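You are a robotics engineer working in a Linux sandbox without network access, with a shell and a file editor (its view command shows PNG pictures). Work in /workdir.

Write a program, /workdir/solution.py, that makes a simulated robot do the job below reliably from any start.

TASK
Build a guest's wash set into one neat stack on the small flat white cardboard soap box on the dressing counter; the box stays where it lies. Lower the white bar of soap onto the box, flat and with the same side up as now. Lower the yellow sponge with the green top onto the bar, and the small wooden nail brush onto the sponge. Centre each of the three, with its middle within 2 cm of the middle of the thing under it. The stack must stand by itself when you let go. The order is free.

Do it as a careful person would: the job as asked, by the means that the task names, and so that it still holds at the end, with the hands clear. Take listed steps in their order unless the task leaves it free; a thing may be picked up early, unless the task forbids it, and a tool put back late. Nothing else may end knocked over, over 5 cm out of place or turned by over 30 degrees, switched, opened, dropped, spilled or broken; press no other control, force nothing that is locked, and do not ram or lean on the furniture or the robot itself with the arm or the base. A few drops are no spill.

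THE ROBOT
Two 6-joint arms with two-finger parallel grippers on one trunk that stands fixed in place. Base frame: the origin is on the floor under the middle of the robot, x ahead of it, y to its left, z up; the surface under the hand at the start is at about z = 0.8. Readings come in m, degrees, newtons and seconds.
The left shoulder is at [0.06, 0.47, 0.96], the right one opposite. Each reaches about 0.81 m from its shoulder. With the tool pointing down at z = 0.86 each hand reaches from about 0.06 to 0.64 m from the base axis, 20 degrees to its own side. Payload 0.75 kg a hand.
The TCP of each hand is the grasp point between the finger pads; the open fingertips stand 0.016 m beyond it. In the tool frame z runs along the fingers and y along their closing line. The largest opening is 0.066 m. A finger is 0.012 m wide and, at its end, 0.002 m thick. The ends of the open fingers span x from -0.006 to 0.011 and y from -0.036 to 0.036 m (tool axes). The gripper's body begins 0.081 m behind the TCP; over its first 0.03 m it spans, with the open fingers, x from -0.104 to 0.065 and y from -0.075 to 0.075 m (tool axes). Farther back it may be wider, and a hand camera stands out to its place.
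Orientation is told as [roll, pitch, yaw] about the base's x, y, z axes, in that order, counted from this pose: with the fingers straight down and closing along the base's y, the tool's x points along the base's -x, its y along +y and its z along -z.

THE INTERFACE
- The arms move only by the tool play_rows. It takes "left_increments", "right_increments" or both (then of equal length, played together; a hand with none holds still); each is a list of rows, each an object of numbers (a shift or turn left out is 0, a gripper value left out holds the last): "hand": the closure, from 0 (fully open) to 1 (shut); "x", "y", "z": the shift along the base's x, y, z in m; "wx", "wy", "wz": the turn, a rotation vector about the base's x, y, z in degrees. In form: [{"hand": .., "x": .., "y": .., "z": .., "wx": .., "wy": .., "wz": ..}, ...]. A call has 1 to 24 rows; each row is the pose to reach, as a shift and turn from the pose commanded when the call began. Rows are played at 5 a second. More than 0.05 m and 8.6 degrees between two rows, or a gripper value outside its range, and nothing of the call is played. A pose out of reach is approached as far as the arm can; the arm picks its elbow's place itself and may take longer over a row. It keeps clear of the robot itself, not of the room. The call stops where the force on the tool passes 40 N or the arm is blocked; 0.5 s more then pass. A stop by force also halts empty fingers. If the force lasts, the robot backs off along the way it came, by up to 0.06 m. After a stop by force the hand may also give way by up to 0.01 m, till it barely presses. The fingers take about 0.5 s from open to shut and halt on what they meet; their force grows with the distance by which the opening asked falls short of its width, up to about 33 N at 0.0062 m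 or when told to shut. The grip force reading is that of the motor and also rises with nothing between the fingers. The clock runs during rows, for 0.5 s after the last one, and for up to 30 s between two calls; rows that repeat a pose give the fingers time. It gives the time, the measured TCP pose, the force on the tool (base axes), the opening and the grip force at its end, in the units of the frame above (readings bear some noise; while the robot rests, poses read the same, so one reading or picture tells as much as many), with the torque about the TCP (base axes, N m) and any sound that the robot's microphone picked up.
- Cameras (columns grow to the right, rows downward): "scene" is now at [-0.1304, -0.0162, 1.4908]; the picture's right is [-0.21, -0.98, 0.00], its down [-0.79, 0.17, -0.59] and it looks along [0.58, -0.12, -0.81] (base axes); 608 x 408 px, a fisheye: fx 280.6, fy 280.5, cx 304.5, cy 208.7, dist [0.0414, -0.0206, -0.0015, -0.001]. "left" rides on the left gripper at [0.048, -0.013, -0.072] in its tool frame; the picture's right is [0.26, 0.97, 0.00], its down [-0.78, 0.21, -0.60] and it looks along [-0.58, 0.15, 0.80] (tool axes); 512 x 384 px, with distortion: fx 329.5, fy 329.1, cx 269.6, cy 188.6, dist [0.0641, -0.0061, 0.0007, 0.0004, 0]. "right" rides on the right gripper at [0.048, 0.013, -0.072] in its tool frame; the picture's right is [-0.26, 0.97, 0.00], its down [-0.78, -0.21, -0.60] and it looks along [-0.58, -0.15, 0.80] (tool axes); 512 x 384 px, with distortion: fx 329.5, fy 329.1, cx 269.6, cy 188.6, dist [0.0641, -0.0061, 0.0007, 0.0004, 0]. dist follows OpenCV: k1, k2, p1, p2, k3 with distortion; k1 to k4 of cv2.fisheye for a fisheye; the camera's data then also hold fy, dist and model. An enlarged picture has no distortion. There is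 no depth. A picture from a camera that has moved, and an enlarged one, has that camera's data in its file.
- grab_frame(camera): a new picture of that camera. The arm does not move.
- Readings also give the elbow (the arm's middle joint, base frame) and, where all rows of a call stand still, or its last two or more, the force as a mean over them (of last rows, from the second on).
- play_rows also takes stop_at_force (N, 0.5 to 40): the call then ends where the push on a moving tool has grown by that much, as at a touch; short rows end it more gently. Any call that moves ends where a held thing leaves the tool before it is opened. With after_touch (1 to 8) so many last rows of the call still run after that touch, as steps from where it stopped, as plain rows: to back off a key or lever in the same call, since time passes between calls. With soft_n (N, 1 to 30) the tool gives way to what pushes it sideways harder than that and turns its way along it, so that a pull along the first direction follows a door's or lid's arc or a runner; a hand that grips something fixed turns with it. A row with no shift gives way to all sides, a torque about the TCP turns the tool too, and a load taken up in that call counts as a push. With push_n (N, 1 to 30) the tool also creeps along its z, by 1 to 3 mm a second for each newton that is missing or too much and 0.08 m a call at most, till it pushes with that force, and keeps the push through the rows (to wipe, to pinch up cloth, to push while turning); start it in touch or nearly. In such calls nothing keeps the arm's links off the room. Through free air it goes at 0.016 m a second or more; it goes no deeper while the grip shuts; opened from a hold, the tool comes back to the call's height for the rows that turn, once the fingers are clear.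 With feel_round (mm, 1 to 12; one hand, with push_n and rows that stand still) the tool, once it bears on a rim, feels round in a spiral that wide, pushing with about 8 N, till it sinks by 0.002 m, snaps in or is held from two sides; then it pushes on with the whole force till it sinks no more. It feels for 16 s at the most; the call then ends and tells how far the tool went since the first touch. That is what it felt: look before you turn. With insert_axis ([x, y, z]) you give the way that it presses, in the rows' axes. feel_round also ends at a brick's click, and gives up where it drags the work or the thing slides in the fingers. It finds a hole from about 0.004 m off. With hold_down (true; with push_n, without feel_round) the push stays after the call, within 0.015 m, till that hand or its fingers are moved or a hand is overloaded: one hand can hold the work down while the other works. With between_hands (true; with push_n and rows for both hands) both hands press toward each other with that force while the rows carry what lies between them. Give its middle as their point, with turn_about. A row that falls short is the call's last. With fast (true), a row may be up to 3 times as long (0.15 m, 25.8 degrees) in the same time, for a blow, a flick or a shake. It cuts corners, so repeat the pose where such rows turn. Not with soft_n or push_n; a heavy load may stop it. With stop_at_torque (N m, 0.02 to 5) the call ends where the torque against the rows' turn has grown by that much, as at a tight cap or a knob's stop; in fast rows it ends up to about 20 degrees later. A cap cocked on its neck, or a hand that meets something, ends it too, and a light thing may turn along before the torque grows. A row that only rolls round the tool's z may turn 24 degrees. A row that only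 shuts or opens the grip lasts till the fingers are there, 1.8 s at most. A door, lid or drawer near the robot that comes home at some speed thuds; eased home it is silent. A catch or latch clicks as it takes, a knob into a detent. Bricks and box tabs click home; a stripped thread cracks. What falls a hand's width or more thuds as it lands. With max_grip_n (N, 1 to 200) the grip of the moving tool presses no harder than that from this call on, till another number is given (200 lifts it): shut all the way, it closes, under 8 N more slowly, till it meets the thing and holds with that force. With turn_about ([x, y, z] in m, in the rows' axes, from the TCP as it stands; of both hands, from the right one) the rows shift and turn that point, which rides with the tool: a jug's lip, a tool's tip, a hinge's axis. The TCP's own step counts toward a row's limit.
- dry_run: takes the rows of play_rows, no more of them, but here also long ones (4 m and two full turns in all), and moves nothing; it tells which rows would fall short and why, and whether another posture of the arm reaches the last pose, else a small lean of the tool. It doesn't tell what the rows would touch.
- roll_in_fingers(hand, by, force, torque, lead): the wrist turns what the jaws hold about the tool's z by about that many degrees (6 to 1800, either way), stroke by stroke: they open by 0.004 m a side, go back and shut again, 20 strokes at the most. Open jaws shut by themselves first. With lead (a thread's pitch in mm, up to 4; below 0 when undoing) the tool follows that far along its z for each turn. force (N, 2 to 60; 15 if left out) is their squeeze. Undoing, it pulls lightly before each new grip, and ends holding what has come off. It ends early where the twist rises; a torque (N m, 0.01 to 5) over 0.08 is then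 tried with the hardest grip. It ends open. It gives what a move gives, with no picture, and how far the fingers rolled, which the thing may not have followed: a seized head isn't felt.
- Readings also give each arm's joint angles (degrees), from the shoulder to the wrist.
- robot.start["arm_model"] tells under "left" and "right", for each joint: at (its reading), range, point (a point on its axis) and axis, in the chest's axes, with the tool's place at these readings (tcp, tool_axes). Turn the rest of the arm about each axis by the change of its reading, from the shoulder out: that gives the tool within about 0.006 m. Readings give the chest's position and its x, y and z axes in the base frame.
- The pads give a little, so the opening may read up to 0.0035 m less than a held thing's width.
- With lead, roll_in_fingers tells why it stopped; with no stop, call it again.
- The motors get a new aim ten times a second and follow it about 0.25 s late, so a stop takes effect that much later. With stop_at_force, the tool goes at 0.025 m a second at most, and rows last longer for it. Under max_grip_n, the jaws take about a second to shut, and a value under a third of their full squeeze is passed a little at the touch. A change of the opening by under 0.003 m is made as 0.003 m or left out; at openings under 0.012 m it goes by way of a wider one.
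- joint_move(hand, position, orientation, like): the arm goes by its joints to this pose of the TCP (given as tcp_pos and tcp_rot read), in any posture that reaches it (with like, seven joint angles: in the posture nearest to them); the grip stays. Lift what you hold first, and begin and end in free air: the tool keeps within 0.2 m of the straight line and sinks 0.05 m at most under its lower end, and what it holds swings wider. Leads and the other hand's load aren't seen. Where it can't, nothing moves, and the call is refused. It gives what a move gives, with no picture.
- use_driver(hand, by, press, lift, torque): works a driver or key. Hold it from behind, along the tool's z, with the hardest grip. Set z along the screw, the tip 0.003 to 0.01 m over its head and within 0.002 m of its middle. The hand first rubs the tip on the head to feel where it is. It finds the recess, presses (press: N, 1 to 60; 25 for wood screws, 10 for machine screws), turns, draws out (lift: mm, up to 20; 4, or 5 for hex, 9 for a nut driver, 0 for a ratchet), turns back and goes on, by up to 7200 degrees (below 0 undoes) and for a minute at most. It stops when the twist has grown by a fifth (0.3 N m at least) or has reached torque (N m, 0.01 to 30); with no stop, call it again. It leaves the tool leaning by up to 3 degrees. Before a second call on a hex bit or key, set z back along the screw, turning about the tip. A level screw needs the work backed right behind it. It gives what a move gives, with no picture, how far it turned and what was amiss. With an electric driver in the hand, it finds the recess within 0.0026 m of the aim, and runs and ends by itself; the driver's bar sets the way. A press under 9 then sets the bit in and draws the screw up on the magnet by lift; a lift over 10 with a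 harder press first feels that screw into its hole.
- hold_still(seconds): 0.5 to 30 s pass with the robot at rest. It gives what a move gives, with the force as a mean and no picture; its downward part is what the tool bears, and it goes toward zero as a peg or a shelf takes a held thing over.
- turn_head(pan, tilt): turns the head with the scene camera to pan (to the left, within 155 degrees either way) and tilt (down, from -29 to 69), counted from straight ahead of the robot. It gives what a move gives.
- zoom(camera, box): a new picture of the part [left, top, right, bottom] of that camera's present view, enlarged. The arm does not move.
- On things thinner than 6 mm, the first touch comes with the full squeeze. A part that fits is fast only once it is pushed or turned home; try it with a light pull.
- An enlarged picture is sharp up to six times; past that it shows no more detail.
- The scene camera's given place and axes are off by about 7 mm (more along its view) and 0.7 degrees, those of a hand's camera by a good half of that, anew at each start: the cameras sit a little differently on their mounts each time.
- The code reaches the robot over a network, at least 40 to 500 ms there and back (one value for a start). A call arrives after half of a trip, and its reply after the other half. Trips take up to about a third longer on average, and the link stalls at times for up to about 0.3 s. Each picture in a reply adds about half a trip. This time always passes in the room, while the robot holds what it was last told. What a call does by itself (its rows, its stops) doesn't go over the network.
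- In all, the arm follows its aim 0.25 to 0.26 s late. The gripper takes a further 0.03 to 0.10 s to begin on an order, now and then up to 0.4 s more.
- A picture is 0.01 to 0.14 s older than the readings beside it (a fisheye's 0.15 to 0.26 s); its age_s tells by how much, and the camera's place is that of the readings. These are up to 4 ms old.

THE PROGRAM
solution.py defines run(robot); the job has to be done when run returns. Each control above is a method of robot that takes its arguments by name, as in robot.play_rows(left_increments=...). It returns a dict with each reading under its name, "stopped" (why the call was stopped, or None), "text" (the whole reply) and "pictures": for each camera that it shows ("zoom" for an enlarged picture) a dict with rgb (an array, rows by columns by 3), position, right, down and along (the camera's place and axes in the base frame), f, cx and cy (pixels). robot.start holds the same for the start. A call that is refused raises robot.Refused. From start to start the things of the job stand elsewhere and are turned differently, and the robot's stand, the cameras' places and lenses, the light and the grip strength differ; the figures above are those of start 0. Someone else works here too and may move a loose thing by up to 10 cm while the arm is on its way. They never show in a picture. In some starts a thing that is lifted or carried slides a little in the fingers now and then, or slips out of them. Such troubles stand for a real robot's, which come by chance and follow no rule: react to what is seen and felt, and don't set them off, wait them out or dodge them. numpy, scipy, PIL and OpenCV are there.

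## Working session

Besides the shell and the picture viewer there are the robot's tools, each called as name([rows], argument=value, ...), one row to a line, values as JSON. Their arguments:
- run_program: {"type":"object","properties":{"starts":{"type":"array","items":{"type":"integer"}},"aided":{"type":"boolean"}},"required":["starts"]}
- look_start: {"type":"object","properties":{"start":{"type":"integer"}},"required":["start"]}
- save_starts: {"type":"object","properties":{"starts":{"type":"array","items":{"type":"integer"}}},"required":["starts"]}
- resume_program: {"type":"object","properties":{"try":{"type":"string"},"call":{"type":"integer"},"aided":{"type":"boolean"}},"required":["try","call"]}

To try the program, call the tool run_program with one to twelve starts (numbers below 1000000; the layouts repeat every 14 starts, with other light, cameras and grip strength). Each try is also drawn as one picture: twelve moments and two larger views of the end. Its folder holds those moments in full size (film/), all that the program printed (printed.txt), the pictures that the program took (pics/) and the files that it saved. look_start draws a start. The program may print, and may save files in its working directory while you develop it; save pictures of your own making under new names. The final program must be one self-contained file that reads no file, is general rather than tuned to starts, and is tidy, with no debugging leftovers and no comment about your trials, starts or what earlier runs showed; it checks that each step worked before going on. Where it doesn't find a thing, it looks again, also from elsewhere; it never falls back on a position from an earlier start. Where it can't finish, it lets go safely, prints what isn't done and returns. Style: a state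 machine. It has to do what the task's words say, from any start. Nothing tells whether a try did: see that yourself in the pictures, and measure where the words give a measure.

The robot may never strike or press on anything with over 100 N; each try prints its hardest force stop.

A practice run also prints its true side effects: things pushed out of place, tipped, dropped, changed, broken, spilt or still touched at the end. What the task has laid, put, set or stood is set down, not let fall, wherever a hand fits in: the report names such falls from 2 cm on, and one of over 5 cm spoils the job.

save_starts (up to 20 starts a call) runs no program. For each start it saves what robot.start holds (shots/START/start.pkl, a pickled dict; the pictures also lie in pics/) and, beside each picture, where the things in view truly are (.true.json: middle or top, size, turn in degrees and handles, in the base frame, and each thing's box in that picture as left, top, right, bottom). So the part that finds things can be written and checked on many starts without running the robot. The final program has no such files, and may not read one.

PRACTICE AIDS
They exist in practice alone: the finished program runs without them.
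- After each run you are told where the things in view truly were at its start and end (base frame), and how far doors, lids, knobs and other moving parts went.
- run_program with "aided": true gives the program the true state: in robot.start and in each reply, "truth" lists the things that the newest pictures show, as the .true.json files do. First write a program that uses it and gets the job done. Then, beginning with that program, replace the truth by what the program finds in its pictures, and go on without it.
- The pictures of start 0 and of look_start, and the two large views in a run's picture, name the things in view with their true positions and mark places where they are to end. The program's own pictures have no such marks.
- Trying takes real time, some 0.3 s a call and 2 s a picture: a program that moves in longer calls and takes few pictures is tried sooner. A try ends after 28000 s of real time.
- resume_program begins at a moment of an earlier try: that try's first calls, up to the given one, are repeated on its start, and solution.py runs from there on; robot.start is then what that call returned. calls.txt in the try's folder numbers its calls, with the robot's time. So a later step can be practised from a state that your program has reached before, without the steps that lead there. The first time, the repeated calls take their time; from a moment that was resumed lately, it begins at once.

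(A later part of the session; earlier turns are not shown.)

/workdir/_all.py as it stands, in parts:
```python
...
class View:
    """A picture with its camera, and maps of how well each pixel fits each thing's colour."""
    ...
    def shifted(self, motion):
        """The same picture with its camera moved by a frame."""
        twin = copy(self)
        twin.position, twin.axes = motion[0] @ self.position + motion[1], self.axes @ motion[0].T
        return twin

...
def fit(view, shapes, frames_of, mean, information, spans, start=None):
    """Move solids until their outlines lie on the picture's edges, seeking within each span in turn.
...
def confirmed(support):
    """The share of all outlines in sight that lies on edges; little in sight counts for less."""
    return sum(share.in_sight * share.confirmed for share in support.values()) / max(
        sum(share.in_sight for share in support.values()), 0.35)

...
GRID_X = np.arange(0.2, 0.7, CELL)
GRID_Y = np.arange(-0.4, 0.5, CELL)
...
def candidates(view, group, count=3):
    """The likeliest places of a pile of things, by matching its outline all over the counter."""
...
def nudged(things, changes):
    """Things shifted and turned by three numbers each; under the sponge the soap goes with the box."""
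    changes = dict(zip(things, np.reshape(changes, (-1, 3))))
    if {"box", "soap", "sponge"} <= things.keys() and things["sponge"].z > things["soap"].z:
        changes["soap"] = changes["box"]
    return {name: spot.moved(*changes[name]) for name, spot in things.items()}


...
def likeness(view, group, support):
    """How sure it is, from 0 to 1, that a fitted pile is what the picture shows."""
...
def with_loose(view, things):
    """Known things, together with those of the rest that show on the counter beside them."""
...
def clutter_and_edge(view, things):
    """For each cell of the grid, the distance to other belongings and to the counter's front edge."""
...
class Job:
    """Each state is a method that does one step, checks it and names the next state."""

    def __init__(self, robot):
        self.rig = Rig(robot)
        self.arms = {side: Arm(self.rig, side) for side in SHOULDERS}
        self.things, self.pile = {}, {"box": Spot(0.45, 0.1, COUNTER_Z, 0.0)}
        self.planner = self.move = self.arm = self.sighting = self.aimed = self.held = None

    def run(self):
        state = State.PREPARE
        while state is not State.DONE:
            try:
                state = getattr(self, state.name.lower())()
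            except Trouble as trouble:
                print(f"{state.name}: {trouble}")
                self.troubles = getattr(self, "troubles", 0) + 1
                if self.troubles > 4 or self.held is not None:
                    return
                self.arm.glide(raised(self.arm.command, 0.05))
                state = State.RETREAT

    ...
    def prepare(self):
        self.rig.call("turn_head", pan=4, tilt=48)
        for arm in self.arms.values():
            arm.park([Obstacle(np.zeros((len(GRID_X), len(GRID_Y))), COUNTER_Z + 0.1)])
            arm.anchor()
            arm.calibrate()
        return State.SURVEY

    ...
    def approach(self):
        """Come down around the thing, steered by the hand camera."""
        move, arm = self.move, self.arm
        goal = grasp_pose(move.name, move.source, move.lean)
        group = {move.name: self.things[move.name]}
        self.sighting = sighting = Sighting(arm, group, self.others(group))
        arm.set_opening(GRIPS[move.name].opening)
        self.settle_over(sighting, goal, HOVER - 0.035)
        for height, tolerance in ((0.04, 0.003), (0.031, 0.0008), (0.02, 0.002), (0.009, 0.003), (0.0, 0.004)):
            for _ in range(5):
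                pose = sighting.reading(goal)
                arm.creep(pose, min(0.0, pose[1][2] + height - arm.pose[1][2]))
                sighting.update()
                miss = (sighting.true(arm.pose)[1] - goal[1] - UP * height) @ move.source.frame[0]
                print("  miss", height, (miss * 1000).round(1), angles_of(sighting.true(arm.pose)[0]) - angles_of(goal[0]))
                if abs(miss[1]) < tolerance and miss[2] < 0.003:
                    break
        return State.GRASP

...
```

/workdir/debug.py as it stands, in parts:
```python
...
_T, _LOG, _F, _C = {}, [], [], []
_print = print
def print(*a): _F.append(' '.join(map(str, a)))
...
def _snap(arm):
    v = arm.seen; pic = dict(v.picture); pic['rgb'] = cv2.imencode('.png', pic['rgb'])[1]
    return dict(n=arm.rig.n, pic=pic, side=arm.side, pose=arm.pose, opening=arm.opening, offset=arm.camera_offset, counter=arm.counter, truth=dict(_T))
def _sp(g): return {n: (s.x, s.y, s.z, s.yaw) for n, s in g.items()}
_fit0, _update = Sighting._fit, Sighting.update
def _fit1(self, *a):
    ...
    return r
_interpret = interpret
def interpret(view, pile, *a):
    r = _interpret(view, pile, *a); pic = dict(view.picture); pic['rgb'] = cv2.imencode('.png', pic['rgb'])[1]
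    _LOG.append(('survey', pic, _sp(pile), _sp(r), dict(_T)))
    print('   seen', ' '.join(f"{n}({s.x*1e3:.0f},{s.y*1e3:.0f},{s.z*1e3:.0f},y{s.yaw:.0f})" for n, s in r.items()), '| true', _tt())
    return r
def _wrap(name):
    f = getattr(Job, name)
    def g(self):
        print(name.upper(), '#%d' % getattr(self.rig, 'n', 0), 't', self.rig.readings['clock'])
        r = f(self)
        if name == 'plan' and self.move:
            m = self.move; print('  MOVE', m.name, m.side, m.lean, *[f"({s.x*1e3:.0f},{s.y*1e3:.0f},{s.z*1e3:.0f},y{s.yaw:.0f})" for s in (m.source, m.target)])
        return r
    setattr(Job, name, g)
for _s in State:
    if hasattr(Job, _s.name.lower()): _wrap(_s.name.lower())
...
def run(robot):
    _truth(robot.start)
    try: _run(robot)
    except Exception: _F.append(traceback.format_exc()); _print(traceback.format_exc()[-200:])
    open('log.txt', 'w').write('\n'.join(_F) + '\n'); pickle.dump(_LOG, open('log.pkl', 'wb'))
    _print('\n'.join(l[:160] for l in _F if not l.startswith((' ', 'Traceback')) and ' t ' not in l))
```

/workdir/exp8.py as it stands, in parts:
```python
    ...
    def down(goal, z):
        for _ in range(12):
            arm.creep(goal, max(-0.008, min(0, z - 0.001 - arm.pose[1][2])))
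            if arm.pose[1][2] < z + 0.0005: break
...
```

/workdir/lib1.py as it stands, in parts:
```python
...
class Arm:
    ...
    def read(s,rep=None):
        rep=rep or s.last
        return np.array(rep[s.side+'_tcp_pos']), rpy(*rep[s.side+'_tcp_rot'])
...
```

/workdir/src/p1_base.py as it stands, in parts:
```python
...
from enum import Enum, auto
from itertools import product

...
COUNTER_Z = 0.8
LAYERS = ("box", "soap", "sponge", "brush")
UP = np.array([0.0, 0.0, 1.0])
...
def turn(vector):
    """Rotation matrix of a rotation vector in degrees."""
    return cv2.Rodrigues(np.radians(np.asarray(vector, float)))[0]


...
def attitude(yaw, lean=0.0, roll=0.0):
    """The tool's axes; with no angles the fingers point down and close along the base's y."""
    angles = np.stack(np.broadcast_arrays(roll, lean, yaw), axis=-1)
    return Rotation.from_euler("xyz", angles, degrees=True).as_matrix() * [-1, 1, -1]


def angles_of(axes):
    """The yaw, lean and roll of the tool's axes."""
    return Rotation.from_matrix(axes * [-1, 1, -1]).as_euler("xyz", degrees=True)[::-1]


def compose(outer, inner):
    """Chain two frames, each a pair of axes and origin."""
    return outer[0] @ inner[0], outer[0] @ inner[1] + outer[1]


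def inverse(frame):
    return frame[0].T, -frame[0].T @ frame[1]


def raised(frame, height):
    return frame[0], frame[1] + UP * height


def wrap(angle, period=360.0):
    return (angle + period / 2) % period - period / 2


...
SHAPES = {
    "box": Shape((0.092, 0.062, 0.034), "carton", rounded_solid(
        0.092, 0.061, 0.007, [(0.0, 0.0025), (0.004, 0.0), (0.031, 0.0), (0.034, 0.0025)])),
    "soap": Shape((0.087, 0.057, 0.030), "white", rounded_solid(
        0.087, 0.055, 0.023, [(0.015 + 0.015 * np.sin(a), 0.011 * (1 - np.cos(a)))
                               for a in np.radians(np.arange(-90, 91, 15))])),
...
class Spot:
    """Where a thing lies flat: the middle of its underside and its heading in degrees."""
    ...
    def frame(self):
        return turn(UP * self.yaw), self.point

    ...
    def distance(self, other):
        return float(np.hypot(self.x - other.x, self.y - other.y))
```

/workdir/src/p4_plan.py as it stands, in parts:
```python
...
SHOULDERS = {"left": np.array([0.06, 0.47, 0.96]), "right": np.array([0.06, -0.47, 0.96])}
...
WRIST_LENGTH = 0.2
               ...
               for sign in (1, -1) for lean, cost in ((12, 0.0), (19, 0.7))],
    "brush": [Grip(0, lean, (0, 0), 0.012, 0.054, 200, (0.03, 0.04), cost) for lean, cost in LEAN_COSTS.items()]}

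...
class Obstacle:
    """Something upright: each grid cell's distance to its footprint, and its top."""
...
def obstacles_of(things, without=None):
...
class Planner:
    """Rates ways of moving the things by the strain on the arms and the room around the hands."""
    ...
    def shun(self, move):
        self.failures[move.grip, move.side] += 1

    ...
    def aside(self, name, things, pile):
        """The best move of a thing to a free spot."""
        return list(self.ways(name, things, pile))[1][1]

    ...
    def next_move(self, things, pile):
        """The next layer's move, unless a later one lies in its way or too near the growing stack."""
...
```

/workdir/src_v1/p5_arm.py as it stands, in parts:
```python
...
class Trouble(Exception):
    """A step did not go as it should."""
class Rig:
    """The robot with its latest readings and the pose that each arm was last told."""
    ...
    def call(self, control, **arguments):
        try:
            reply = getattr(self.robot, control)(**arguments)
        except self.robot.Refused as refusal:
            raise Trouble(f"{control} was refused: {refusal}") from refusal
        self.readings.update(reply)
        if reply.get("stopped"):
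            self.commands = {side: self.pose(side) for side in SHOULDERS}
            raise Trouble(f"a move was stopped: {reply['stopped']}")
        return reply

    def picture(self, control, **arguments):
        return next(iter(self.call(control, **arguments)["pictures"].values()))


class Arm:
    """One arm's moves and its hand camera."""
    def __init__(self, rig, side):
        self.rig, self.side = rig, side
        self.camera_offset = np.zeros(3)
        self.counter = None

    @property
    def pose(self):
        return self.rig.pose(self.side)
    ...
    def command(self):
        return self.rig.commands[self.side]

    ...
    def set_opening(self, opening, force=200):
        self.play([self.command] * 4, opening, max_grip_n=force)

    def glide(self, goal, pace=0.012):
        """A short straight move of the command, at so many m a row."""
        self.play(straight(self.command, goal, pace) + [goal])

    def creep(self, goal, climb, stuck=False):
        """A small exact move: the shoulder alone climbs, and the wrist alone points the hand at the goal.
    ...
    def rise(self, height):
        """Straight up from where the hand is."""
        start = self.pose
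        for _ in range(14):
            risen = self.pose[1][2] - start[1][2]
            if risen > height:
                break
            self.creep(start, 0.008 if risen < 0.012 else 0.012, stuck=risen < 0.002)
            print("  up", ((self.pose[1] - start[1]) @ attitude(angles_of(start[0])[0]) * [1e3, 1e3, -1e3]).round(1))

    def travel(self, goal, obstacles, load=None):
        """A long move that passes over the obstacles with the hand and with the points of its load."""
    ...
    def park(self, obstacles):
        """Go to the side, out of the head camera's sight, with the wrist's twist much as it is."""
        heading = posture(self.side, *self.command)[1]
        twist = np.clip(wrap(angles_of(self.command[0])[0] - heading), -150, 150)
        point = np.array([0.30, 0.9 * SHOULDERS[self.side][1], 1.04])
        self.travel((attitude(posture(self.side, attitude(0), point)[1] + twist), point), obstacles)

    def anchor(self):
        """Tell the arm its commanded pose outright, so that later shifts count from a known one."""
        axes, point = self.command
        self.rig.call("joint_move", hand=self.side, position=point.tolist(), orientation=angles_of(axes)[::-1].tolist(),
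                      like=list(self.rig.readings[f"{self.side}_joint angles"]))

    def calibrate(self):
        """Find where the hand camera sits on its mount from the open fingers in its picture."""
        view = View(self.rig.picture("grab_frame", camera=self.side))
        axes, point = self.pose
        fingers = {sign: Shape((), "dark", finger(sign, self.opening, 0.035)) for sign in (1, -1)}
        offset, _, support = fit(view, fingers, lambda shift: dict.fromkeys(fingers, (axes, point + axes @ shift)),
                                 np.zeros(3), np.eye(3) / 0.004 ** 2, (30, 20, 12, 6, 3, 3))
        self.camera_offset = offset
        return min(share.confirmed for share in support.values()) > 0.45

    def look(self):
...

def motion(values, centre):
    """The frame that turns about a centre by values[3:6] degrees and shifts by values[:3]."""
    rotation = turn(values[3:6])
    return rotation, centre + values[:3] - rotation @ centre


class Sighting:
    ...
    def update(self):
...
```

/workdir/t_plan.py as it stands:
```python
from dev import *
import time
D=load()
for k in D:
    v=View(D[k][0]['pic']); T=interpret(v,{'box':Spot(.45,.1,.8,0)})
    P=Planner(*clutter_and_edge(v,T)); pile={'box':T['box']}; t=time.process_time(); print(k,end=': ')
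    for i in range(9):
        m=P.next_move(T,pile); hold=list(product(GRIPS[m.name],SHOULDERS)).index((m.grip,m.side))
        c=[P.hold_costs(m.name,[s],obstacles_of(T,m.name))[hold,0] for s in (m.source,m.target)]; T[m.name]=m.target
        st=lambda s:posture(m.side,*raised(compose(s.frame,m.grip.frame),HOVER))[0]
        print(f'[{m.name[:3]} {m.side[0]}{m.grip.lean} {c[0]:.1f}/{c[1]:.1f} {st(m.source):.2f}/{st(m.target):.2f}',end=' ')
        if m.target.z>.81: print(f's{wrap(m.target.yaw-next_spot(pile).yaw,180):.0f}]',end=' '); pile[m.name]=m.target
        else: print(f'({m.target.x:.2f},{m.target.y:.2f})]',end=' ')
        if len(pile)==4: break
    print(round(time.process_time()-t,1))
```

View /workdir/v/a.png

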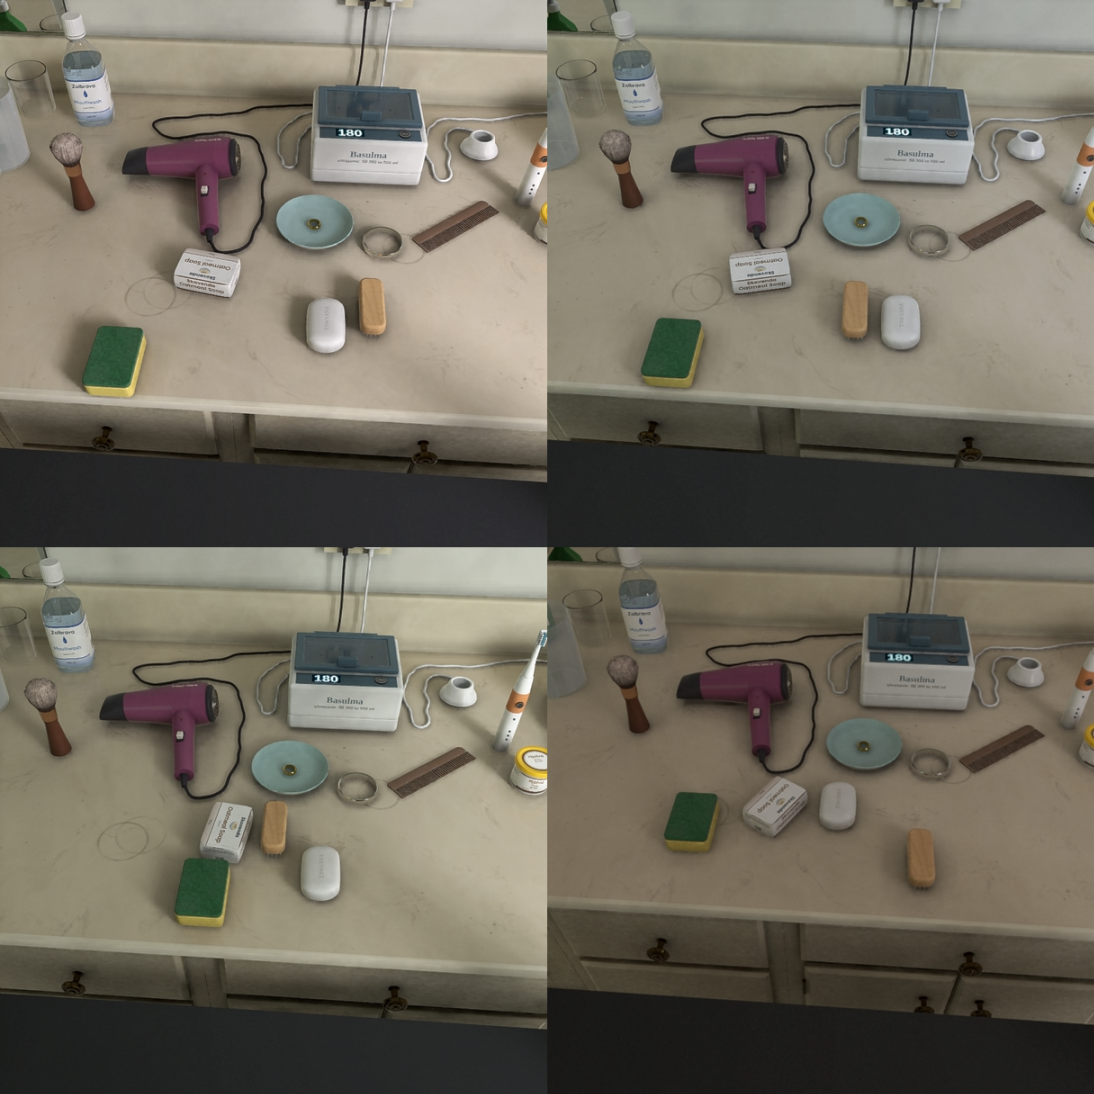

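```bash
cd /workdir && sed -i 's/Grip(0, lean, (0, 0), 0.012, 0.054, 200/Grip(0, lean, (0, 0), 0.013, 0.048, 200/' src/p4_plan.py && python - <<'E'
def sub(path, old, new, count=1):
    s=open(path).read(); assert old in s, (path, old[:60]); open(path,'w').write(s.replace(old,new,count))
p='src/p5_arm.py'
sub(p,'''            raise Trouble(f"a move was stopped: {reply['stopped']}")
        return reply
''','''            raise Trouble(f"a move was stopped: {reply['stopped']}")
        for side in SHOULDERS:
            if f"{side} hand out of reach" in reply["text"]:
                self.commands[side] = self.pose(side)
                raise Trouble(f"the {side} hand fell short")
        return reply
''')
sub(p,'''        self.counter = None

    @property''','''        self.counter = None
        self.tilt, self.tilt_spread = np.zeros(2), 3.5

    @property''')
sub(p,'''            print("  up", ((self.pose[1] - start[1]) @ attitude(angles_of(start[0])[0]) * [1e3, 1e3, -1e3]).round(1))
''','')
sub(p,'''        self.rig.call("joint_move", hand=self.side, position=point.tolist(), orientation=angles_of(axes)[::-1].tolist(),
                      like=list(self.rig.readings[f"{self.side}_joint angles"]))
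''','''        self.rig.call("joint_move", hand=self.side, position=point.tolist(),
                      orientation=angles_of(axes)[::-1].tolist(),
                      like=list(self.rig.readings[f"{self.side}_joint angles"]))
''')
sub(p,'''        self.camera_offset = offset
        return min(share.confirmed for share in support.values()) > 0.45
''','''        found = min(share.confirmed for share in support.values()) > 0.45
        if found:
            self.camera_offset = offset
        return found
''')
s=open(p).read()
s=s[:s.index('def motion(values')]+'''def peeking(pose, point):
    """A pose, swivelled about the wrist if need be so that a point is well within the camera's picture."""
    axes, wrist = pose[0], pose[1] - WRIST_LENGTH * pose[0][:, 2]
    x, _, z = (point - wrist) @ axes
    axes = axes @ turn([0, max(0.0, np.degrees(np.arctan2(x, z)) + 4), 0])
    return axes, wrist + WRIST_LENGTH * axes[:, 2]


def motion(values, centre):
    """The frame that turns about a centre by values[3:6] degrees and shifts by values[:3]."""
    rotation = turn(values[3:6])
    return rotation, centre + values[:3] - rotation @ centre


class Sighting:
    """Follows a pile in the hand camera, and so learns how far the hand is from where it reads.

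    The top of the pile is the reference. All other things have some play, and help to tell the tilt.
    """

    def __init__(self, arm, pile, things):
        self.arm, self.names, self.things = arm, list(pile), {**things, **pile}
        self.error = np.array([0, 0, 0, *arm.tilt, 0])
        self.covariance = np.diag(np.square([0.02, 0.02, 0.008, arm.tilt_spread, arm.tilt_spread, 5]))
        self.drift = np.array([0.002, 0.002, 0.002, 0.7, 0.7, 0.7])
        self.pile = None

    def true(self, pose):
        return turn(self.error[3:]) @ pose[0], pose[1] + self.error[:3]

    def reading(self, pose):
        return turn(self.error[3:]).T @ pose[0], pose[1] - self.error[:3]

    def find(self):
        view, top = self.arm.look(), self.names[-1]
        offsets = [self.things[top].point - guess[top].point for guess in candidates(view, {top: self.things[top]})]
        results = []
        for offset in offsets:
            if np.linalg.norm(offset) < 0.05:
                values, covariance, pile, support = self._fit(view, [*offset, *self.error[3:]], (24, 24, 14, 8, 5, 3))
                sureness = likeness(view.shifted(motion(values, self.arm.pose[1])), pile, support)
                results.append((sureness, values, covariance, pile))
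        sureness, *state = max(results, key=lambda result: result[0], default=(0.0,))
        if sureness < 0.65:
            raise Trouble(f"the {top} is not where it was")
        self.error, self.covariance, self.pile = state

    def follow(self):
        self.covariance = self.covariance + np.diag(self.drift ** 2)
        values, covariance, pile, support = self._fit(self.arm.look(), self.error, (14, 8, 5, 3, 3))
        if confirmed(support) < 0.5:
            raise Trouble(f"the {self.names[-1]} has moved")
        self.error, self.covariance, self.pile = values, covariance, pile

    def fix_tilt(self):
        """Keep the tilt from here on: close up, rounded outlines would only lead it astray."""
        self.arm.tilt, self.arm.tilt_spread = self.error[3:5], 1.8
        self.drift[3:5] = 0.0
        self.covariance = np.linalg.inv(np.linalg.inv(self.covariance) + np.diag([0, 0, 0, 400, 400, 0]))

    def _fit(self, view, start, spans):
        centre = self.arm.pose[1]
        play = np.ravel([[1e-5, 1e-5, 0.01] if name == self.names[-1] else [0.004, 0.004, 3] for name in self.things])

        def frames_of(values):
            back = inverse(motion(values, centre))
            return {name: compose(back, spot.frame) for name, spot in nudged(self.things, values[6:]).items()}

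        information = block_diag(np.linalg.inv(self.covariance), np.diag(play ** -2.0))
        values, posterior, support = fit(view, SHAPES, frames_of, np.append(self.error, 0 * play), information,
                                         spans, np.append(start, 0 * play))
        spots = nudged(self.things, values[6:])
        return (values[:6], np.linalg.inv(posterior)[:6, :6],
                {name: spots[name] for name in self.names}, {name: support[name] for name in self.names})
'''
open(p,'w').write(s)
E
cat > src/p6_job.py <<'E'


# ------------------------------------------------------------------------------ state machine

HEAD_VIEWS = ((4, 48, (185, 130, 425, 290)), (-12, 52, (140, 90, 470, 310)), (22, 52, (140, 90, 470, 310)))
HAND_VIEWS = (("left", 0.36, 0.24), ("left", 0.38, 0.08), ("right", 0.38, -0.08))
CENTRED = 0.014
MOST_TROUBLES = 12
MOST_MOVES = 30


class State(Enum):
    PREPARE = auto()
    SURVEY = auto()
    SEARCH = auto()
    PLAN = auto()
    AIM = auto()
    APPROACH = auto()
    GRASP = auto()
    CARRY = auto()
    LOWER = auto()
    RELEASE = auto()
    RETREAT = auto()
    RECOVER = auto()
    GIVE_UP = auto()
    DONE = auto()


class Job:
    """Each state is a method that does one step, checks it and names the next state."""

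    def __init__(self, robot):
        self.rig = Rig(robot)
        self.arms = {side: Arm(self.rig, side) for side in SHOULDERS}
        self.arm = self.arms["left"]
        self.things, self.pile = {}, {"box": Spot(0.45, 0.1, COUNTER_Z, 0.0)}
        self.planner = self.move = self.sighting = self.aimed = self.held = None
        self.moves = self.troubles = self.attempts = 0

    def run(self):
        state = State.PREPARE
        while state is not State.DONE:
            try:
                state = getattr(self, state.name.lower())()
            except Trouble as trouble:
                print(f"{state.name}: {trouble}")
                self.troubles += 1
                state = State.RECOVER if self.troubles < 2 * MOST_TROUBLES else State.GIVE_UP

    # What the states share.

    def obstacles(self, without=None):
        if self.planner is None:
            return [Obstacle(np.zeros((len(GRID_X), len(GRID_Y))), COUNTER_Z + 0.1)]
        return [self.planner.clutter, *obstacles_of(self.things, without)]

    def head_view(self, pan, tilt, box):
        self.rig.call("turn_head", pan=pan, tilt=tilt)
        return View(self.rig.picture("zoom", camera="scene", box=list(box)))

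    def hand_view(self, side, x, y):
        self.arm = self.arms[side]
        self.arm.travel((attitude(0, 10), np.array([x, y, 1.06])), self.obstacles())
        view = self.arm.look()
        self.arm.park(self.obstacles())
        return view

    def take_in(self, view):
        """Add what a view shows to the known things; true once all four are known."""
        self.things = with_loose(view, self.things) if self.things else interpret(view, self.pile)
        if self.things and self.planner is None:
            self.planner = Planner(*clutter_and_edge(view, self.things))
        return len(self.things) == len(LAYERS)

    def settle_over(self, pile, goal, height):
        """Find a pile from above and come down to a height over a goal pose on it."""
        arm, sighting = self.arm, Sighting(self.arm, pile, self.things)
        middle = list(pile.values())[-1].point + UP * 0.02
        high = peeking(raised(goal, height + 0.035), middle)
        arm.travel(high, self.obstacles())
        sighting.find()
        for pose in (high, peeking(raised(goal, height), middle)):
            arm.glide(sighting.reading(pose))
            sighting.follow()
        sighting.fix_tilt()
        arm.glide(sighting.reading(raised(goal, height)))
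        sighting.follow()
        return sighting

    def holding(self):
        return self.held is not None and self.move.grip.widths[0] < self.arm.opening < self.move.grip.widths[1]

    def check_hold(self):
        if not self.holding():
            raise Trouble(f"the {self.move.name} is not in the fingers")

    def release_pose(self):
        return (self.aimed or self.sighting).reading(compose(self.move.target.frame, inverse(self.held)))

    # The states.

    def prepare(self):
        """Take both hands out of the head camera's sight and measure their cameras' mounts."""
        for arm in self.arms.values():
            self.arm = arm
            arm.park(self.obstacles())
            arm.anchor()
            for _ in range(2):
                if arm.calibrate():
                    break
                arm.glide((arm.command[0], arm.command[1] + [0.05, 0, 0]), 0.025)
        return State.SURVEY

    def survey(self):
        self.things = {}
        return State.PLAN if self.take_in(self.head_view(*HEAD_VIEWS[0])) else State.SEARCH

    def search(self):
        """Look for what is missing with the head turned, then from above with the hands' cameras."""
        views = chain(starmap(self.head_view, HEAD_VIEWS), starmap(self.hand_view, HAND_VIEWS))
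        return State.PLAN if any(self.take_in(view) for view in views) else State.GIVE_UP

    def plan(self):
        """Judge the stack as it stands, and choose the next move."""
        self.pile = {name: self.things[name] for name in LAYERS if name == "box" or self.things[name].z > COUNTER_Z}
        stacked = list(self.pile)
        centred = all(self.pile[upper].distance(self.pile[lower]) < CENTRED
                      for lower, upper in zip(stacked, stacked[1:]))
        if centred and len(stacked) == len(LAYERS):
            print("The stack stands.")
            return State.DONE
        self.moves += 1
        if self.moves > MOST_MOVES or self.troubles > MOST_TROUBLES:
            return State.GIVE_UP
        if centred:
            self.move = self.planner.next_move(self.things, self.pile)
        else:
            self.move = self.planner.aside(stacked[-1], self.things, {name: self.pile[name] for name in stacked[:-1]})
        self.arm, self.aimed, self.attempts = self.arms[self.move.side], None, 0
        return State.AIM if self.move.target.z > COUNTER_Z else State.APPROACH

    def aim(self):
        """Measure the stack with the empty hand, from the posture in which it will set the thing down."""
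        move, arm = self.move, self.arm
        goal = compose(move.target.frame, move.grip.frame)
        self.aimed = self.settle_over(self.pile, goal, 0.03)
        pose = self.aimed.reading(goal)
        arm.creep(pose, min(0.0, pose[1][2] + 0.016 - arm.pose[1][2]))
        self.aimed.follow()
        if move.name == "sponge":
            self.pile = self.aimed.pile
            self.things.update(self.pile)
        arm.rise(0.02)
        return State.APPROACH

    def approach(self):
        """Come down around the thing, steered by the hand camera."""
        move, arm = self.move, self.arm
        goal = compose(move.source.frame, move.grip.frame)
        arm.set_opening(move.grip.opening)
        pile = self.pile if move.name in self.pile else {move.name: self.things[move.name]}
        self.sighting = sighting = self.settle_over(pile, goal, 0.05)
        for height in (0.038, 0.028, 0.017, 0.007, 0.0):
            for _ in range(5):
                pose = sighting.reading(goal)
                arm.creep(pose, min(0.0, pose[1][2] + height - arm.pose[1][2]))
                sighting.follow()
                along, across, above = (sighting.true(arm.pose)[1] - goal[1]) @ turn(UP * angles_of(goal[0])[0])
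                if abs(across) < 0.002 and abs(along) < 0.003 and above < height + 0.003:
                    break
            else:
                raise Trouble(f"the hand does not settle over the {move.name}")
        return State.GRASP

    def grasp(self):
        """Close the fingers, which centres the thing between them, and lift it."""
        move, arm = self.move, self.arm
        axes, point = compose(inverse(self.sighting.true(arm.pose)), move.source.frame)
        self.held = axes, point - (axes @ move.grip.frame[1] + point) * [0, 1, 0]
        arm.set_opening(0.0, move.grip.force)
        self.check_hold()
        arm.rise(0.015)
        self.check_hold()
        return State.CARRY

    def carry(self):
        move, arm = self.move, self.arm
        if move.target.z > COUNTER_Z:
            self.pile[move.name] = move.target
        load = SHAPES[move.name].vertices[::3] @ self.held[0].T + self.held[1]
        arm.travel(raised(self.release_pose(), 0.048), self.obstacles(move.name), load)
        self.check_hold()
        return State.LOWER

    def lower(self):
        """Come down in small steps until the hand stays behind its command: the thing is borne.

        The sponge gives too much for that to show, and neither it nor what lies on it is pressed.
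        """
        arm, move, goal = self.arm, self.move, self.release_pose()
        arm.glide(raised(goal, 0.028))
        for height in (0.018, 0.01, 0.01, 0.01):
            arm.creep(goal, min(0.0, goal[1][2] + height - arm.pose[1][2]))
            if height == 0.01 and np.linalg.norm((arm.pose[1] - goal[1])[:2]) < 0.001:
                break
        soft = move.name == "sponge" or move.target.z > COUNTER_Z + 0.05
        floor = goal[1][2] - (0.014 if not soft else 0.001 if self.aimed else 0.004)
        lag, pressed = arm.pose[1][2] - arm.command[1][2], 0.0
        while pressed < 0.006 and arm.pose[1][2] > floor:
            arm.creep(goal if pressed < 0.003 else arm.pose, -0.002, stuck=pressed >= 0.002)
            pressed = arm.pose[1][2] - arm.command[1][2] - lag
        self.check_hold()
        if pressed < 0.006 and not soft:
            raise Trouble(f"nothing bears the {move.name}")
        if pressed > 0.004:
            arm.creep(arm.pose, pressed - 0.002, stuck=True)
        return State.RELEASE

    def release(self):
        move, arm = self.move, self.arm
        arm.set_opening(move.grip.opening)
        self.held = None
        self.things[move.name] = move.target
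        if arm.opening < move.grip.opening - 0.004:
            raise Trouble("the fingers do not open")
        arm.rise(0.035)
        return State.RETREAT

    def retreat(self):
        self.arm.park(self.obstacles())
        return State.SURVEY

    def recover(self):
        """Try again with what is still held, else take it back; with an empty hand, start afresh."""
        arm, move = self.arm, self.move
        if move is not None:
            self.planner.shun(move)
        if self.holding():
            self.attempts += 1
            if self.attempts > 1:
                self.move, self.aimed = replace(move, target=move.source), None
            arm.rise(0.015)
            return State.CARRY
        if self.held is not None:
            self.held = None
            arm.set_opening(move.grip.opening)
        arm.rise(0.035)
        return State.RETREAT if self.planner else State.PREPARE

    def give_up(self):
        undone = [name for name in LAYERS[1:] if name not in self.things or self.things[name].z <= COUNTER_Z]
        print("Not done:", ", ".join(undone) or "centring")
        return State.DONE


def run(robot):
    Job(robot).run()
E
sed -i 's/^from itertools import product/from itertools import chain, product, starmap/' src/p1_base.py
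python - <<'E'
s=open('/workdir/debug.py').read()
a=s.index('_fit0, _update'); b=s.index('_interpret = interpret')
s=s[:a]+'''_fit0 = Sighting._fit
def _fit1(self, *a):
    r = _fit0(self, *a); self.sure.append(round(float(confirmed(r[3])), 2)); self.last = r; return r
Sighting._fit = _fit1
def _sight(name):
    f = getattr(Sighting, name)
    def g(self):
        before = (self.error.copy(), self.covariance.copy(), self.drift.copy(), name); self.sure = []
        try: return f(self)
        finally:
            _LOG.append(('sight', _snap(self.arm), _sp(self.pile or {n: self.things[n] for n in self.names}), _sp(self.things), before, self.error.copy(), self.sure))
            print('   #%d' % self.arm.rig.n, self.names[-1], self.sure, 't', self.error[:3] * 1e3, 'w', self.error[3:], 'z', round(self.arm.pose[1][2] * 1e3))
    setattr(Sighting, name, g)
_sight('find'); _sight('follow')
_cal = Arm.calibrate
def _cal1(self):
    r = _cal(self); print('   cal', self.side, r, self.camera_offset * 1e3); return r
Arm.calibrate = _cal1
def _inhand(job, tag, look=True):
    arm, n = job.arm, job.move.name
    if look: arm.look(); _LOG.append(('pic', _snap(arm), n, job.held, tag))
    if n in _T: print('   hand', tag, '#%d' % arm.rig.n, ((_T[n][0] - arm.pose[1]) @ arm.pose[0] - job.r0) * 1e3, 'yaw', round(wrap(_T[n][1] - angles_of(arm.pose[0])[0] - job.y0, 180)), 'tilt', _T[n][2], 'w', arm.opening)
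'''+s[b:]
a=s.index('def _wrap(name)'); b=s.index('for _s in State')
s=s[:a]+'''def _rel():
    out = []
    for lo, up in zip(LAYERS, LAYERS[1:]):
        if lo in _T and up in _T and _T[up][0][2] > _T[lo][0][2] + 0.015:
            d = (_T[up][0] - _T[lo][0]) @ turn(UP * _T['soap'][1]) * 1e3
            out.append(f"{up}({d[0]:.0f},{d[1]:.0f},{d[2]:.0f},y{wrap(_T[up][1] - _T[lo][1], 180):.0f},t{_T[up][2]})")
    return ' '.join(out)
def _wrap(name):
    f = getattr(Job, name)
    def g(self):
        print(' ' + name.upper(), '#%d' % getattr(self.rig, 'n', 0), 't', self.rig.readings['clock'])
        if name == 'grasp' and self.move.name in _T:
            c = _T[self.move.name]; self.r0 = (c[0] - self.arm.pose[1]) @ self.arm.pose[0]; self.y0 = c[1] - angles_of(self.arm.pose[0])[0]
        if name == 'release':
            g_ = self.release_pose(); print('   at', (self.arm.pose[1] - g_[1]) * 1e3, angles_of(self.arm.pose[0]) - angles_of(g_[0])); _inhand(self, 'down', False); print('   before', _rel())
        r = f(self)
        if name in ('grasp', 'carry'): _inhand(self, name, PICS)
        if name == 'survey': print('   stack', _rel())
        if name == 'plan' and r is not State.DONE and self.move:
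            m = self.move; print(' MOVE', m.name, m.side, m.grip.heading, m.grip.lean, *[f"({s.x*1e3:.0f},{s.y*1e3:.0f},{s.z*1e3:.0f},y{s.yaw:.0f})" for s in (m.source, m.target)])
        return r
    setattr(Job, name, g)
PICS = True
'''+s[b:]
s=s.replace("_print('\\n'.join(l[:160] for l in _F if not l.startswith((' ', 'Traceback')) and ' t ' not in l))","_print('\\n'.join(l[:160] for l in _F if not l.startswith((' ', 'Traceback'))), _rel())")
open('/workdir/debug.py','w').write(s)
E
./mk.sh; tail -3 debug.py; python t_plan.py | cut -c1-250 | sed -n '2,3p;5p'
```

```text
    except Exception: _F.append(traceback.format_exc()); _print(traceback.format_exc()[-200:])
    open('log.txt', 'w').write('\n'.join(_F) + '\n'); pickle.dump(_LOG, open('log.pkl', 'wb'))
    _print('\n'.join(l[:160] for l in _F if not l.startswith((' ', 'Traceback'))), _rel())
1: [bru r20 5.6/0.8 0.49/0.57 (0.34,0.08)] [soa l28 3.0/2.4 0.57/0.52 s0] [spo l12 0.0/1.8 0.44/0.56 s0] [bru l20 0.0/1.5 0.45/0.55 s0] 1.4
2: [bru r10 3.9/0.3 0.58/0.57 (0.34,0.04)] [soa r20 0.2/0.0 0.50/0.56 (0.43,-0.01)] [soa l20 0.4/2.2 0.57/0.51 s0] [spo l12 0.0/1.6 0.45/0.56 s0] [bru l20 0.0/1.5 0.48/0.54 s0] 2.0
25: [bru l20 5.0/0.0 0.56/0.41 (0.34,0.28)] [soa l28 0.2/2.4 0.57/0.48 s0] [spo l12 0.0/1.7 0.47/0.55 s0] [bru l20 0.0/1.5 0.41/0.53 s0] 1.7
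```

run_program(starts=[28,29,30,31], aided=true)

```text
start 28: the program ran to its end; ended at 444 s after 280 calls; force stops 0; side effects: none; picture: runs/016_start28/film.png
truly, at the start (base frame, m): bar of soap middle [0.478, 0.004, 0.815], turned 0.0 degrees; soap box middle [0.483, 0.173, 0.817], turned -104.0 degrees; sponge middle [0.364, 0.212, 0.816]; nail brush middle [0.344, 0.008, 0.817], turned 0.0 degrees; silver bangle middle [0.585, -0.135, 0.806], turned -90.0 degrees; gold ring middle [0.62, -0.02, 0.807], turned -90.0 degrees; trinket dish middle [0.62, -0.02, 0.809], turned -90.0 degrees; wide counter drawer middle [0.491, -0.19, 0.685], slid to 0.0 (shut 0.0, open 0.41); dryer switch middle [0.652, 0.171, 0.847], slid to -0.0 (shut 0.0, open 0.014); powder brush middle [0.65, 0.39, 0.873], turned -90.0 degrees; comb middle [0.64, -0.265, 0.802], turned -52.0 degrees; top middle drawer middle [0.492, 0.28, 0.667], slid to 0.0 (shut 0.0, open 0.41)
truly, at the end (base frame, m): bar of soap middle [0.482, 0.171, 0.849], turned -103.0 degrees; soap box middle [0.483, 0.173, 0.817], turned -104.0 degrees; sponge middle [0.484, 0.174, 0.879]; nail brush middle [0.485, 0.174, 0.912], turned -107.0 degrees; lid middle [0.625, -0.425, 0.848], turned -80.0 degrees; powder brush middle [0.65, 0.39, 0.873], turned -90.0 degrees; body butter jar middle [0.625, -0.425, 0.825], turned -80.0 degrees; pink hair roller middle [0.62, -0.55, 0.834], turned -90.0 degrees; pink hair roller middle [0.605, -0.615, 0.834], turned -90.0 degrees; toothbrush head middle [0.714, -0.395, 0.992], turned -90.0 degrees; toothbrush button middle [0.7, -0.395, 0.904], slid to -0.0 (shut 0.0, open 0.002); comb middle [0.64, -0.265, 0.802], turned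 -52.0 degrees; top middle drawer middle [0.492, 0.28, 0.667], slid to 0.0 (shut 0.0, open 0.41); electric toothbrush middle [0.715, -0.395, 0.884], turned -90.0 degrees
truly, parts that move: wide counter drawer slides from 0 (shut) to 410 (open) mm: 0 at the start, 0 to 0 on the way, 0 at the end; dryer switch slides from 0 (shut) to 14 (open) mm: -0 at the start, -0 to -0 on the way, -0 at the end; top middle drawer slides from 0 (shut) to 410 (open) mm: 0 at the start, 0 to 0 on the way, 0 at the end; toothbrush button slides from 0 (shut) to 2 (open) mm: -0 at the start, -0 to -0 on the way, -0 at the end; cleaner start key slides from 0 (shut) to 2 (open) mm: -0 at the start, -0 to -0 on the way, -0 at the end; jewelry cleaner lid turns from 0 (shut) to 104 (open) degrees: -0 at the start, -0 to -0 on the way, -0 at the end; second middle drawer slides from 0 (shut) to 410 (open) mm: 0 at the start, 0 to 0 on the way, 0 at the end
CARRY: a move was stopped: stopped in row 8 (left hand): the held thing left the tool; the commanded pose is now the measured one
The stack stands. soap(2,-1,32,y1,t0) sponge(-3,1,30,y-5,t+2) brush(-0,1,33,y1,t4)

start 29: the program ran to its end; ended at 860 s after 684 calls; force stops 0; side effects: nail brush was dropped, not set down; picture: runs/016_start29/film.png
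truly, at the start (base frame, m): bar of soap middle [0.402, -0.04, 0.815], turned 0.0 degrees; soap box middle [0.489, 0.145, 0.817], turned 80.0 degrees; sponge middle [0.32, 0.25, 0.816]; nail brush middle [0.435, -0.107, 0.817], turned 0.0 degrees; dryer switch middle [0.652, 0.171, 0.847], slid to -0.0 (shut 0.0, open 0.014); powder brush middle [0.65, 0.39, 0.873], turned -90.0 degrees; silver bangle middle [0.585, -0.135, 0.806], turned -90.0 degrees; top middle drawer middle [0.492, 0.28, 0.667], slid to 0.0 (shut 0.0, open 0.41); gold ring middle [0.62, -0.02, 0.807], turned -90.0 degrees; trinket dish middle [0.62, -0.02, 0.809], turned -90.0 degrees; wide counter drawer middle [0.491, -0.19, 0.685], slid to 0.0 (shut 0.0, open 0.41); plum hair dryer middle [0.687, 0.227, 0.833], turned -90.0 degrees
truly, at the end (base frame, m): bar of soap middle [0.486, 0.145, 0.849], turned -100.0 degrees; soap box middle [0.489, 0.145, 0.817], turned 80.0 degrees; sponge middle [0.423, 0.152, 0.839]; nail brush middle [0.393, 0.171, 0.817], turned 67.0 degrees; lid middle [0.625, -0.425, 0.848], turned -80.0 degrees; powder brush middle [0.65, 0.39, 0.873], turned -90.0 degrees; body butter jar middle [0.625, -0.425, 0.825], turned -80.0 degrees; pink hair roller middle [0.62, -0.55, 0.834], turned -90.0 degrees; pink hair roller middle [0.605, -0.615, 0.834], turned -90.0 degrees; toothbrush head middle [0.714, -0.395, 0.992], turned -90.0 degrees; comb middle [0.64, -0.265, 0.802], turned -52.0 degrees; top middle drawer middle [0.492, 0.28, 0.667], slid to 0.0 (shut 0.0, open 0.41); electric toothbrush middle [0.715, -0.395, 0.884], turned -90.0 degrees
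truly, parts that move: dryer switch slides from 0 (shut) to 14 (open) mm: -0 at the start, -0 to -0 on the way, -0 at the end; top middle drawer slides from 0 (shut) to 410 (open) mm: 0 at the start, 0 to 0 on the way, 0 at the end; wide counter drawer slides from 0 (shut) to 410 (open) mm: 0 at the start, 0 to 0 on the way, 0 at the end; cleaner start key slides from 0 (shut) to 2 (open) mm: -0 at the start, -0 to -0 on the way, -0 at the end; second middle drawer slides from 0 (shut) to 410 (open) mm: 0 at the start, 0 to 0 on the way, 0 at the end; jewelry cleaner lid turns from 0 (shut) to 104 (open) degrees: -0 at the start, -0 to -0 on the way, -0 at the end; toothbrush button slides from 0 (shut) to 2 (open) mm: -0 at the start, -0 to -0 on the way, -0 at the end
GRASP: a move was stopped: stopped in row 3 (left hand): the held thing left the tool; the commanded pose is now the measured one
APPROACH: the sponge is not where it was
SEARCH: the left hand fell short
APPROACH: the sponge has moved
APPROACH: the sponge is not where it was
APPROACH: the sponge is not where it was
APPROACH: the sponge is not where it was
APPROACH: the sponge is not where it was
APPROACH: the sponge is not where it was
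APPROACH: the sponge is not where it was
APPROACH: the sponge has moved
APPROACH: the sponge is not where it was
APPROACH: the sponge is not where it was
Not done: sponge, brush soap(1,-3,32,y0,t11)

start 30: the program ran to its end; ended at 497 s after 338 calls; force stops 0; side effects: none; picture: runs/016_start30/film.png
truly, at the start (base frame, m): bar of soap middle [0.404, -0.082, 0.815], turned 0.0 degrees; soap box middle [0.486, 0.136, 0.817], turned 104.0 degrees; sponge middle [0.326, 0.235, 0.816]; nail brush middle [0.416, -0.015, 0.817], turned 0.0 degrees; silver bangle middle [0.585, -0.135, 0.806], turned -90.0 degrees; gold ring middle [0.62, -0.02, 0.807], turned -90.0 degrees; trinket dish middle [0.62, -0.02, 0.809], turned -90.0 degrees; wide counter drawer middle [0.491, -0.19, 0.685], slid to 0.0 (shut 0.0, open 0.41); dryer switch middle [0.652, 0.171, 0.847], slid to -0.0 (shut 0.0, open 0.014); powder brush middle [0.65, 0.39, 0.873], turned -90.0 degrees; comb middle [0.64, -0.265, 0.802], turned -52.0 degrees; top middle drawer middle [0.492, 0.28, 0.667], slid to 0.0 (shut 0.0, open 0.41); plum hair dryer middle [0.687, 0.227, 0.833], turned -90.0 degrees
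truly, at the end (base frame, m): bar of soap middle [0.485, 0.136, 0.849], turned 105.0 degrees; soap box middle [0.486, 0.136, 0.817], turned 104.0 degrees; sponge middle [0.479, 0.14, 0.879]; nail brush middle [0.477, 0.142, 0.912], turned 106.0 degrees; lid middle [0.625, -0.425, 0.848], turned -80.0 degrees; powder brush middle [0.65, 0.39, 0.873], turned -90.0 degrees; body butter jar middle [0.625, -0.425, 0.825], turned -80.0 degrees; pink hair roller middle [0.62, -0.55, 0.834], turned -90.0 degrees; pink hair roller middle [0.605, -0.615, 0.834], turned -90.0 degrees; toothbrush head middle [0.714, -0.395, 0.992], turned -90.0 degrees; top middle drawer middle [0.492, 0.28, 0.667], slid to 0.0 (shut 0.0, open 0.41); comb middle [0.64, -0.265, 0.802], turned -52.0 degrees; electric toothbrush middle [0.715, -0.395, 0.884], turned -90.0 degrees
truly, parts that move: wide counter drawer slides from 0 (shut) to 410 (open) mm: 0 at the start, 0 to 0 on the way, 0 at the end; dryer switch slides from 0 (shut) to 14 (open) mm: -0 at the start, -0 to -0 on the way, -0 at the end; top middle drawer slides from 0 (shut) to 410 (open) mm: 0 at the start, 0 to 0 on the way, 0 at the end; cleaner start key slides from 0 (shut) to 2 (open) mm: -0 at the start, -0 to -0 on the way, -0 at the end; jewelry cleaner lid turns from 0 (shut) to 104 (open) degrees: -0 at the start, -0 to -0 on the way, -0 at the end; second middle drawer slides from 0 (shut) to 410 (open) mm: 0 at the start, 0 to 0 on the way, 0 at the end
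AIM: the soap has moved
The stack stands. soap(0,1,32,y1,t0) sponge(5,5,30,y-1,t+3) brush(2,1,33,y2,t9)

start 31: the program ran to its end; ended at 604 s after 421 calls; force stops 0; side effects: none; picture: runs/016_start31/film.png
truly, at the start (base frame, m): bar of soap middle [0.497, -0.085, 0.815], turned 0.0 degrees; soap box middle [0.433, 0.138, 0.817], turned -76.0 degrees; sponge middle [0.404, 0.03, 0.816]; nail brush middle [0.363, -0.12, 0.817], turned 0.0 degrees; dryer switch middle [0.652, 0.121, 0.847], slid to -0.0 (shut 0.0, open 0.014); silver bangle middle [0.585, -0.185, 0.806], turned -90.0 degrees; powder brush middle [0.65, 0.34, 0.873], turned -90.0 degrees; top middle drawer middle [0.492, 0.23, 0.667], slid to 0.0 (shut 0.0, open 0.41); gold ring middle [0.62, -0.07, 0.807], turned -90.0 degrees; trinket dish middle [0.62, -0.07, 0.809], turned -90.0 degrees
truly, at the end (base frame, m): bar of soap middle [0.434, 0.139, 0.849], turned -75.0 degrees; soap box middle [0.433, 0.138, 0.817], turned -76.0 degrees; sponge middle [0.436, 0.162, 0.879]; nail brush middle [0.427, 0.139, 0.912], turned 100.0 degrees; lid middle [0.625, -0.475, 0.848], turned -80.0 degrees; powder brush middle [0.65, 0.34, 0.873], turned -90.0 degrees; body butter jar middle [0.625, -0.475, 0.825], turned -80.0 degrees; toothbrush head middle [0.714, -0.445, 0.992], turned -90.0 degrees; pink hair roller middle [0.62, -0.6, 0.834], turned -90.0 degrees; comb middle [0.64, -0.315, 0.802], turned -52.0 degrees; silver bangle middle [0.585, -0.185, 0.806], turned -90.0 degrees; wide counter drawer middle [0.491, -0.24, 0.685], slid to 0.0 (shut 0.0, open 0.41); electric toothbrush middle [0.715, -0.445, 0.884], turned -90.0 degrees
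truly, parts that move: dryer switch slides from 0 (shut) to 14 (open) mm: -0 at the start, -0 to -0 on the way, -0 at the end; top middle drawer slides from 0 (shut) to 410 (open) mm: 0 at the start, 0 to 0 on the way, 0 at the end; toothbrush button slides from 0 (shut) to 2 (open) mm: -0 at the start, -0 to -0 on the way, -0 at the end; wide counter drawer slides from 0 (shut) to 410 (open) mm: 0 at the start, 0 to 0 on the way, 0 at the end; cleaner start key slides from 0 (shut) to 2 (open) mm: -0 at the start, -0 to -0 on the way, -0 at the end; jewelry cleaner lid turns from 0 (shut) to 104 (open) degrees: -0 at the start, -0 to -0 on the way, -0 at the end; second middle drawer slides from 0 (shut) to 410 (open) mm: 0 at the start, 0 to 0 on the way, 0 at the end
APPROACH: the soap has moved
The stack stands. soap(-1,1,32,y1,t0) sponge(-22,8,30,y-60,t+1) brush(20,-15,33,y55,t1)
```

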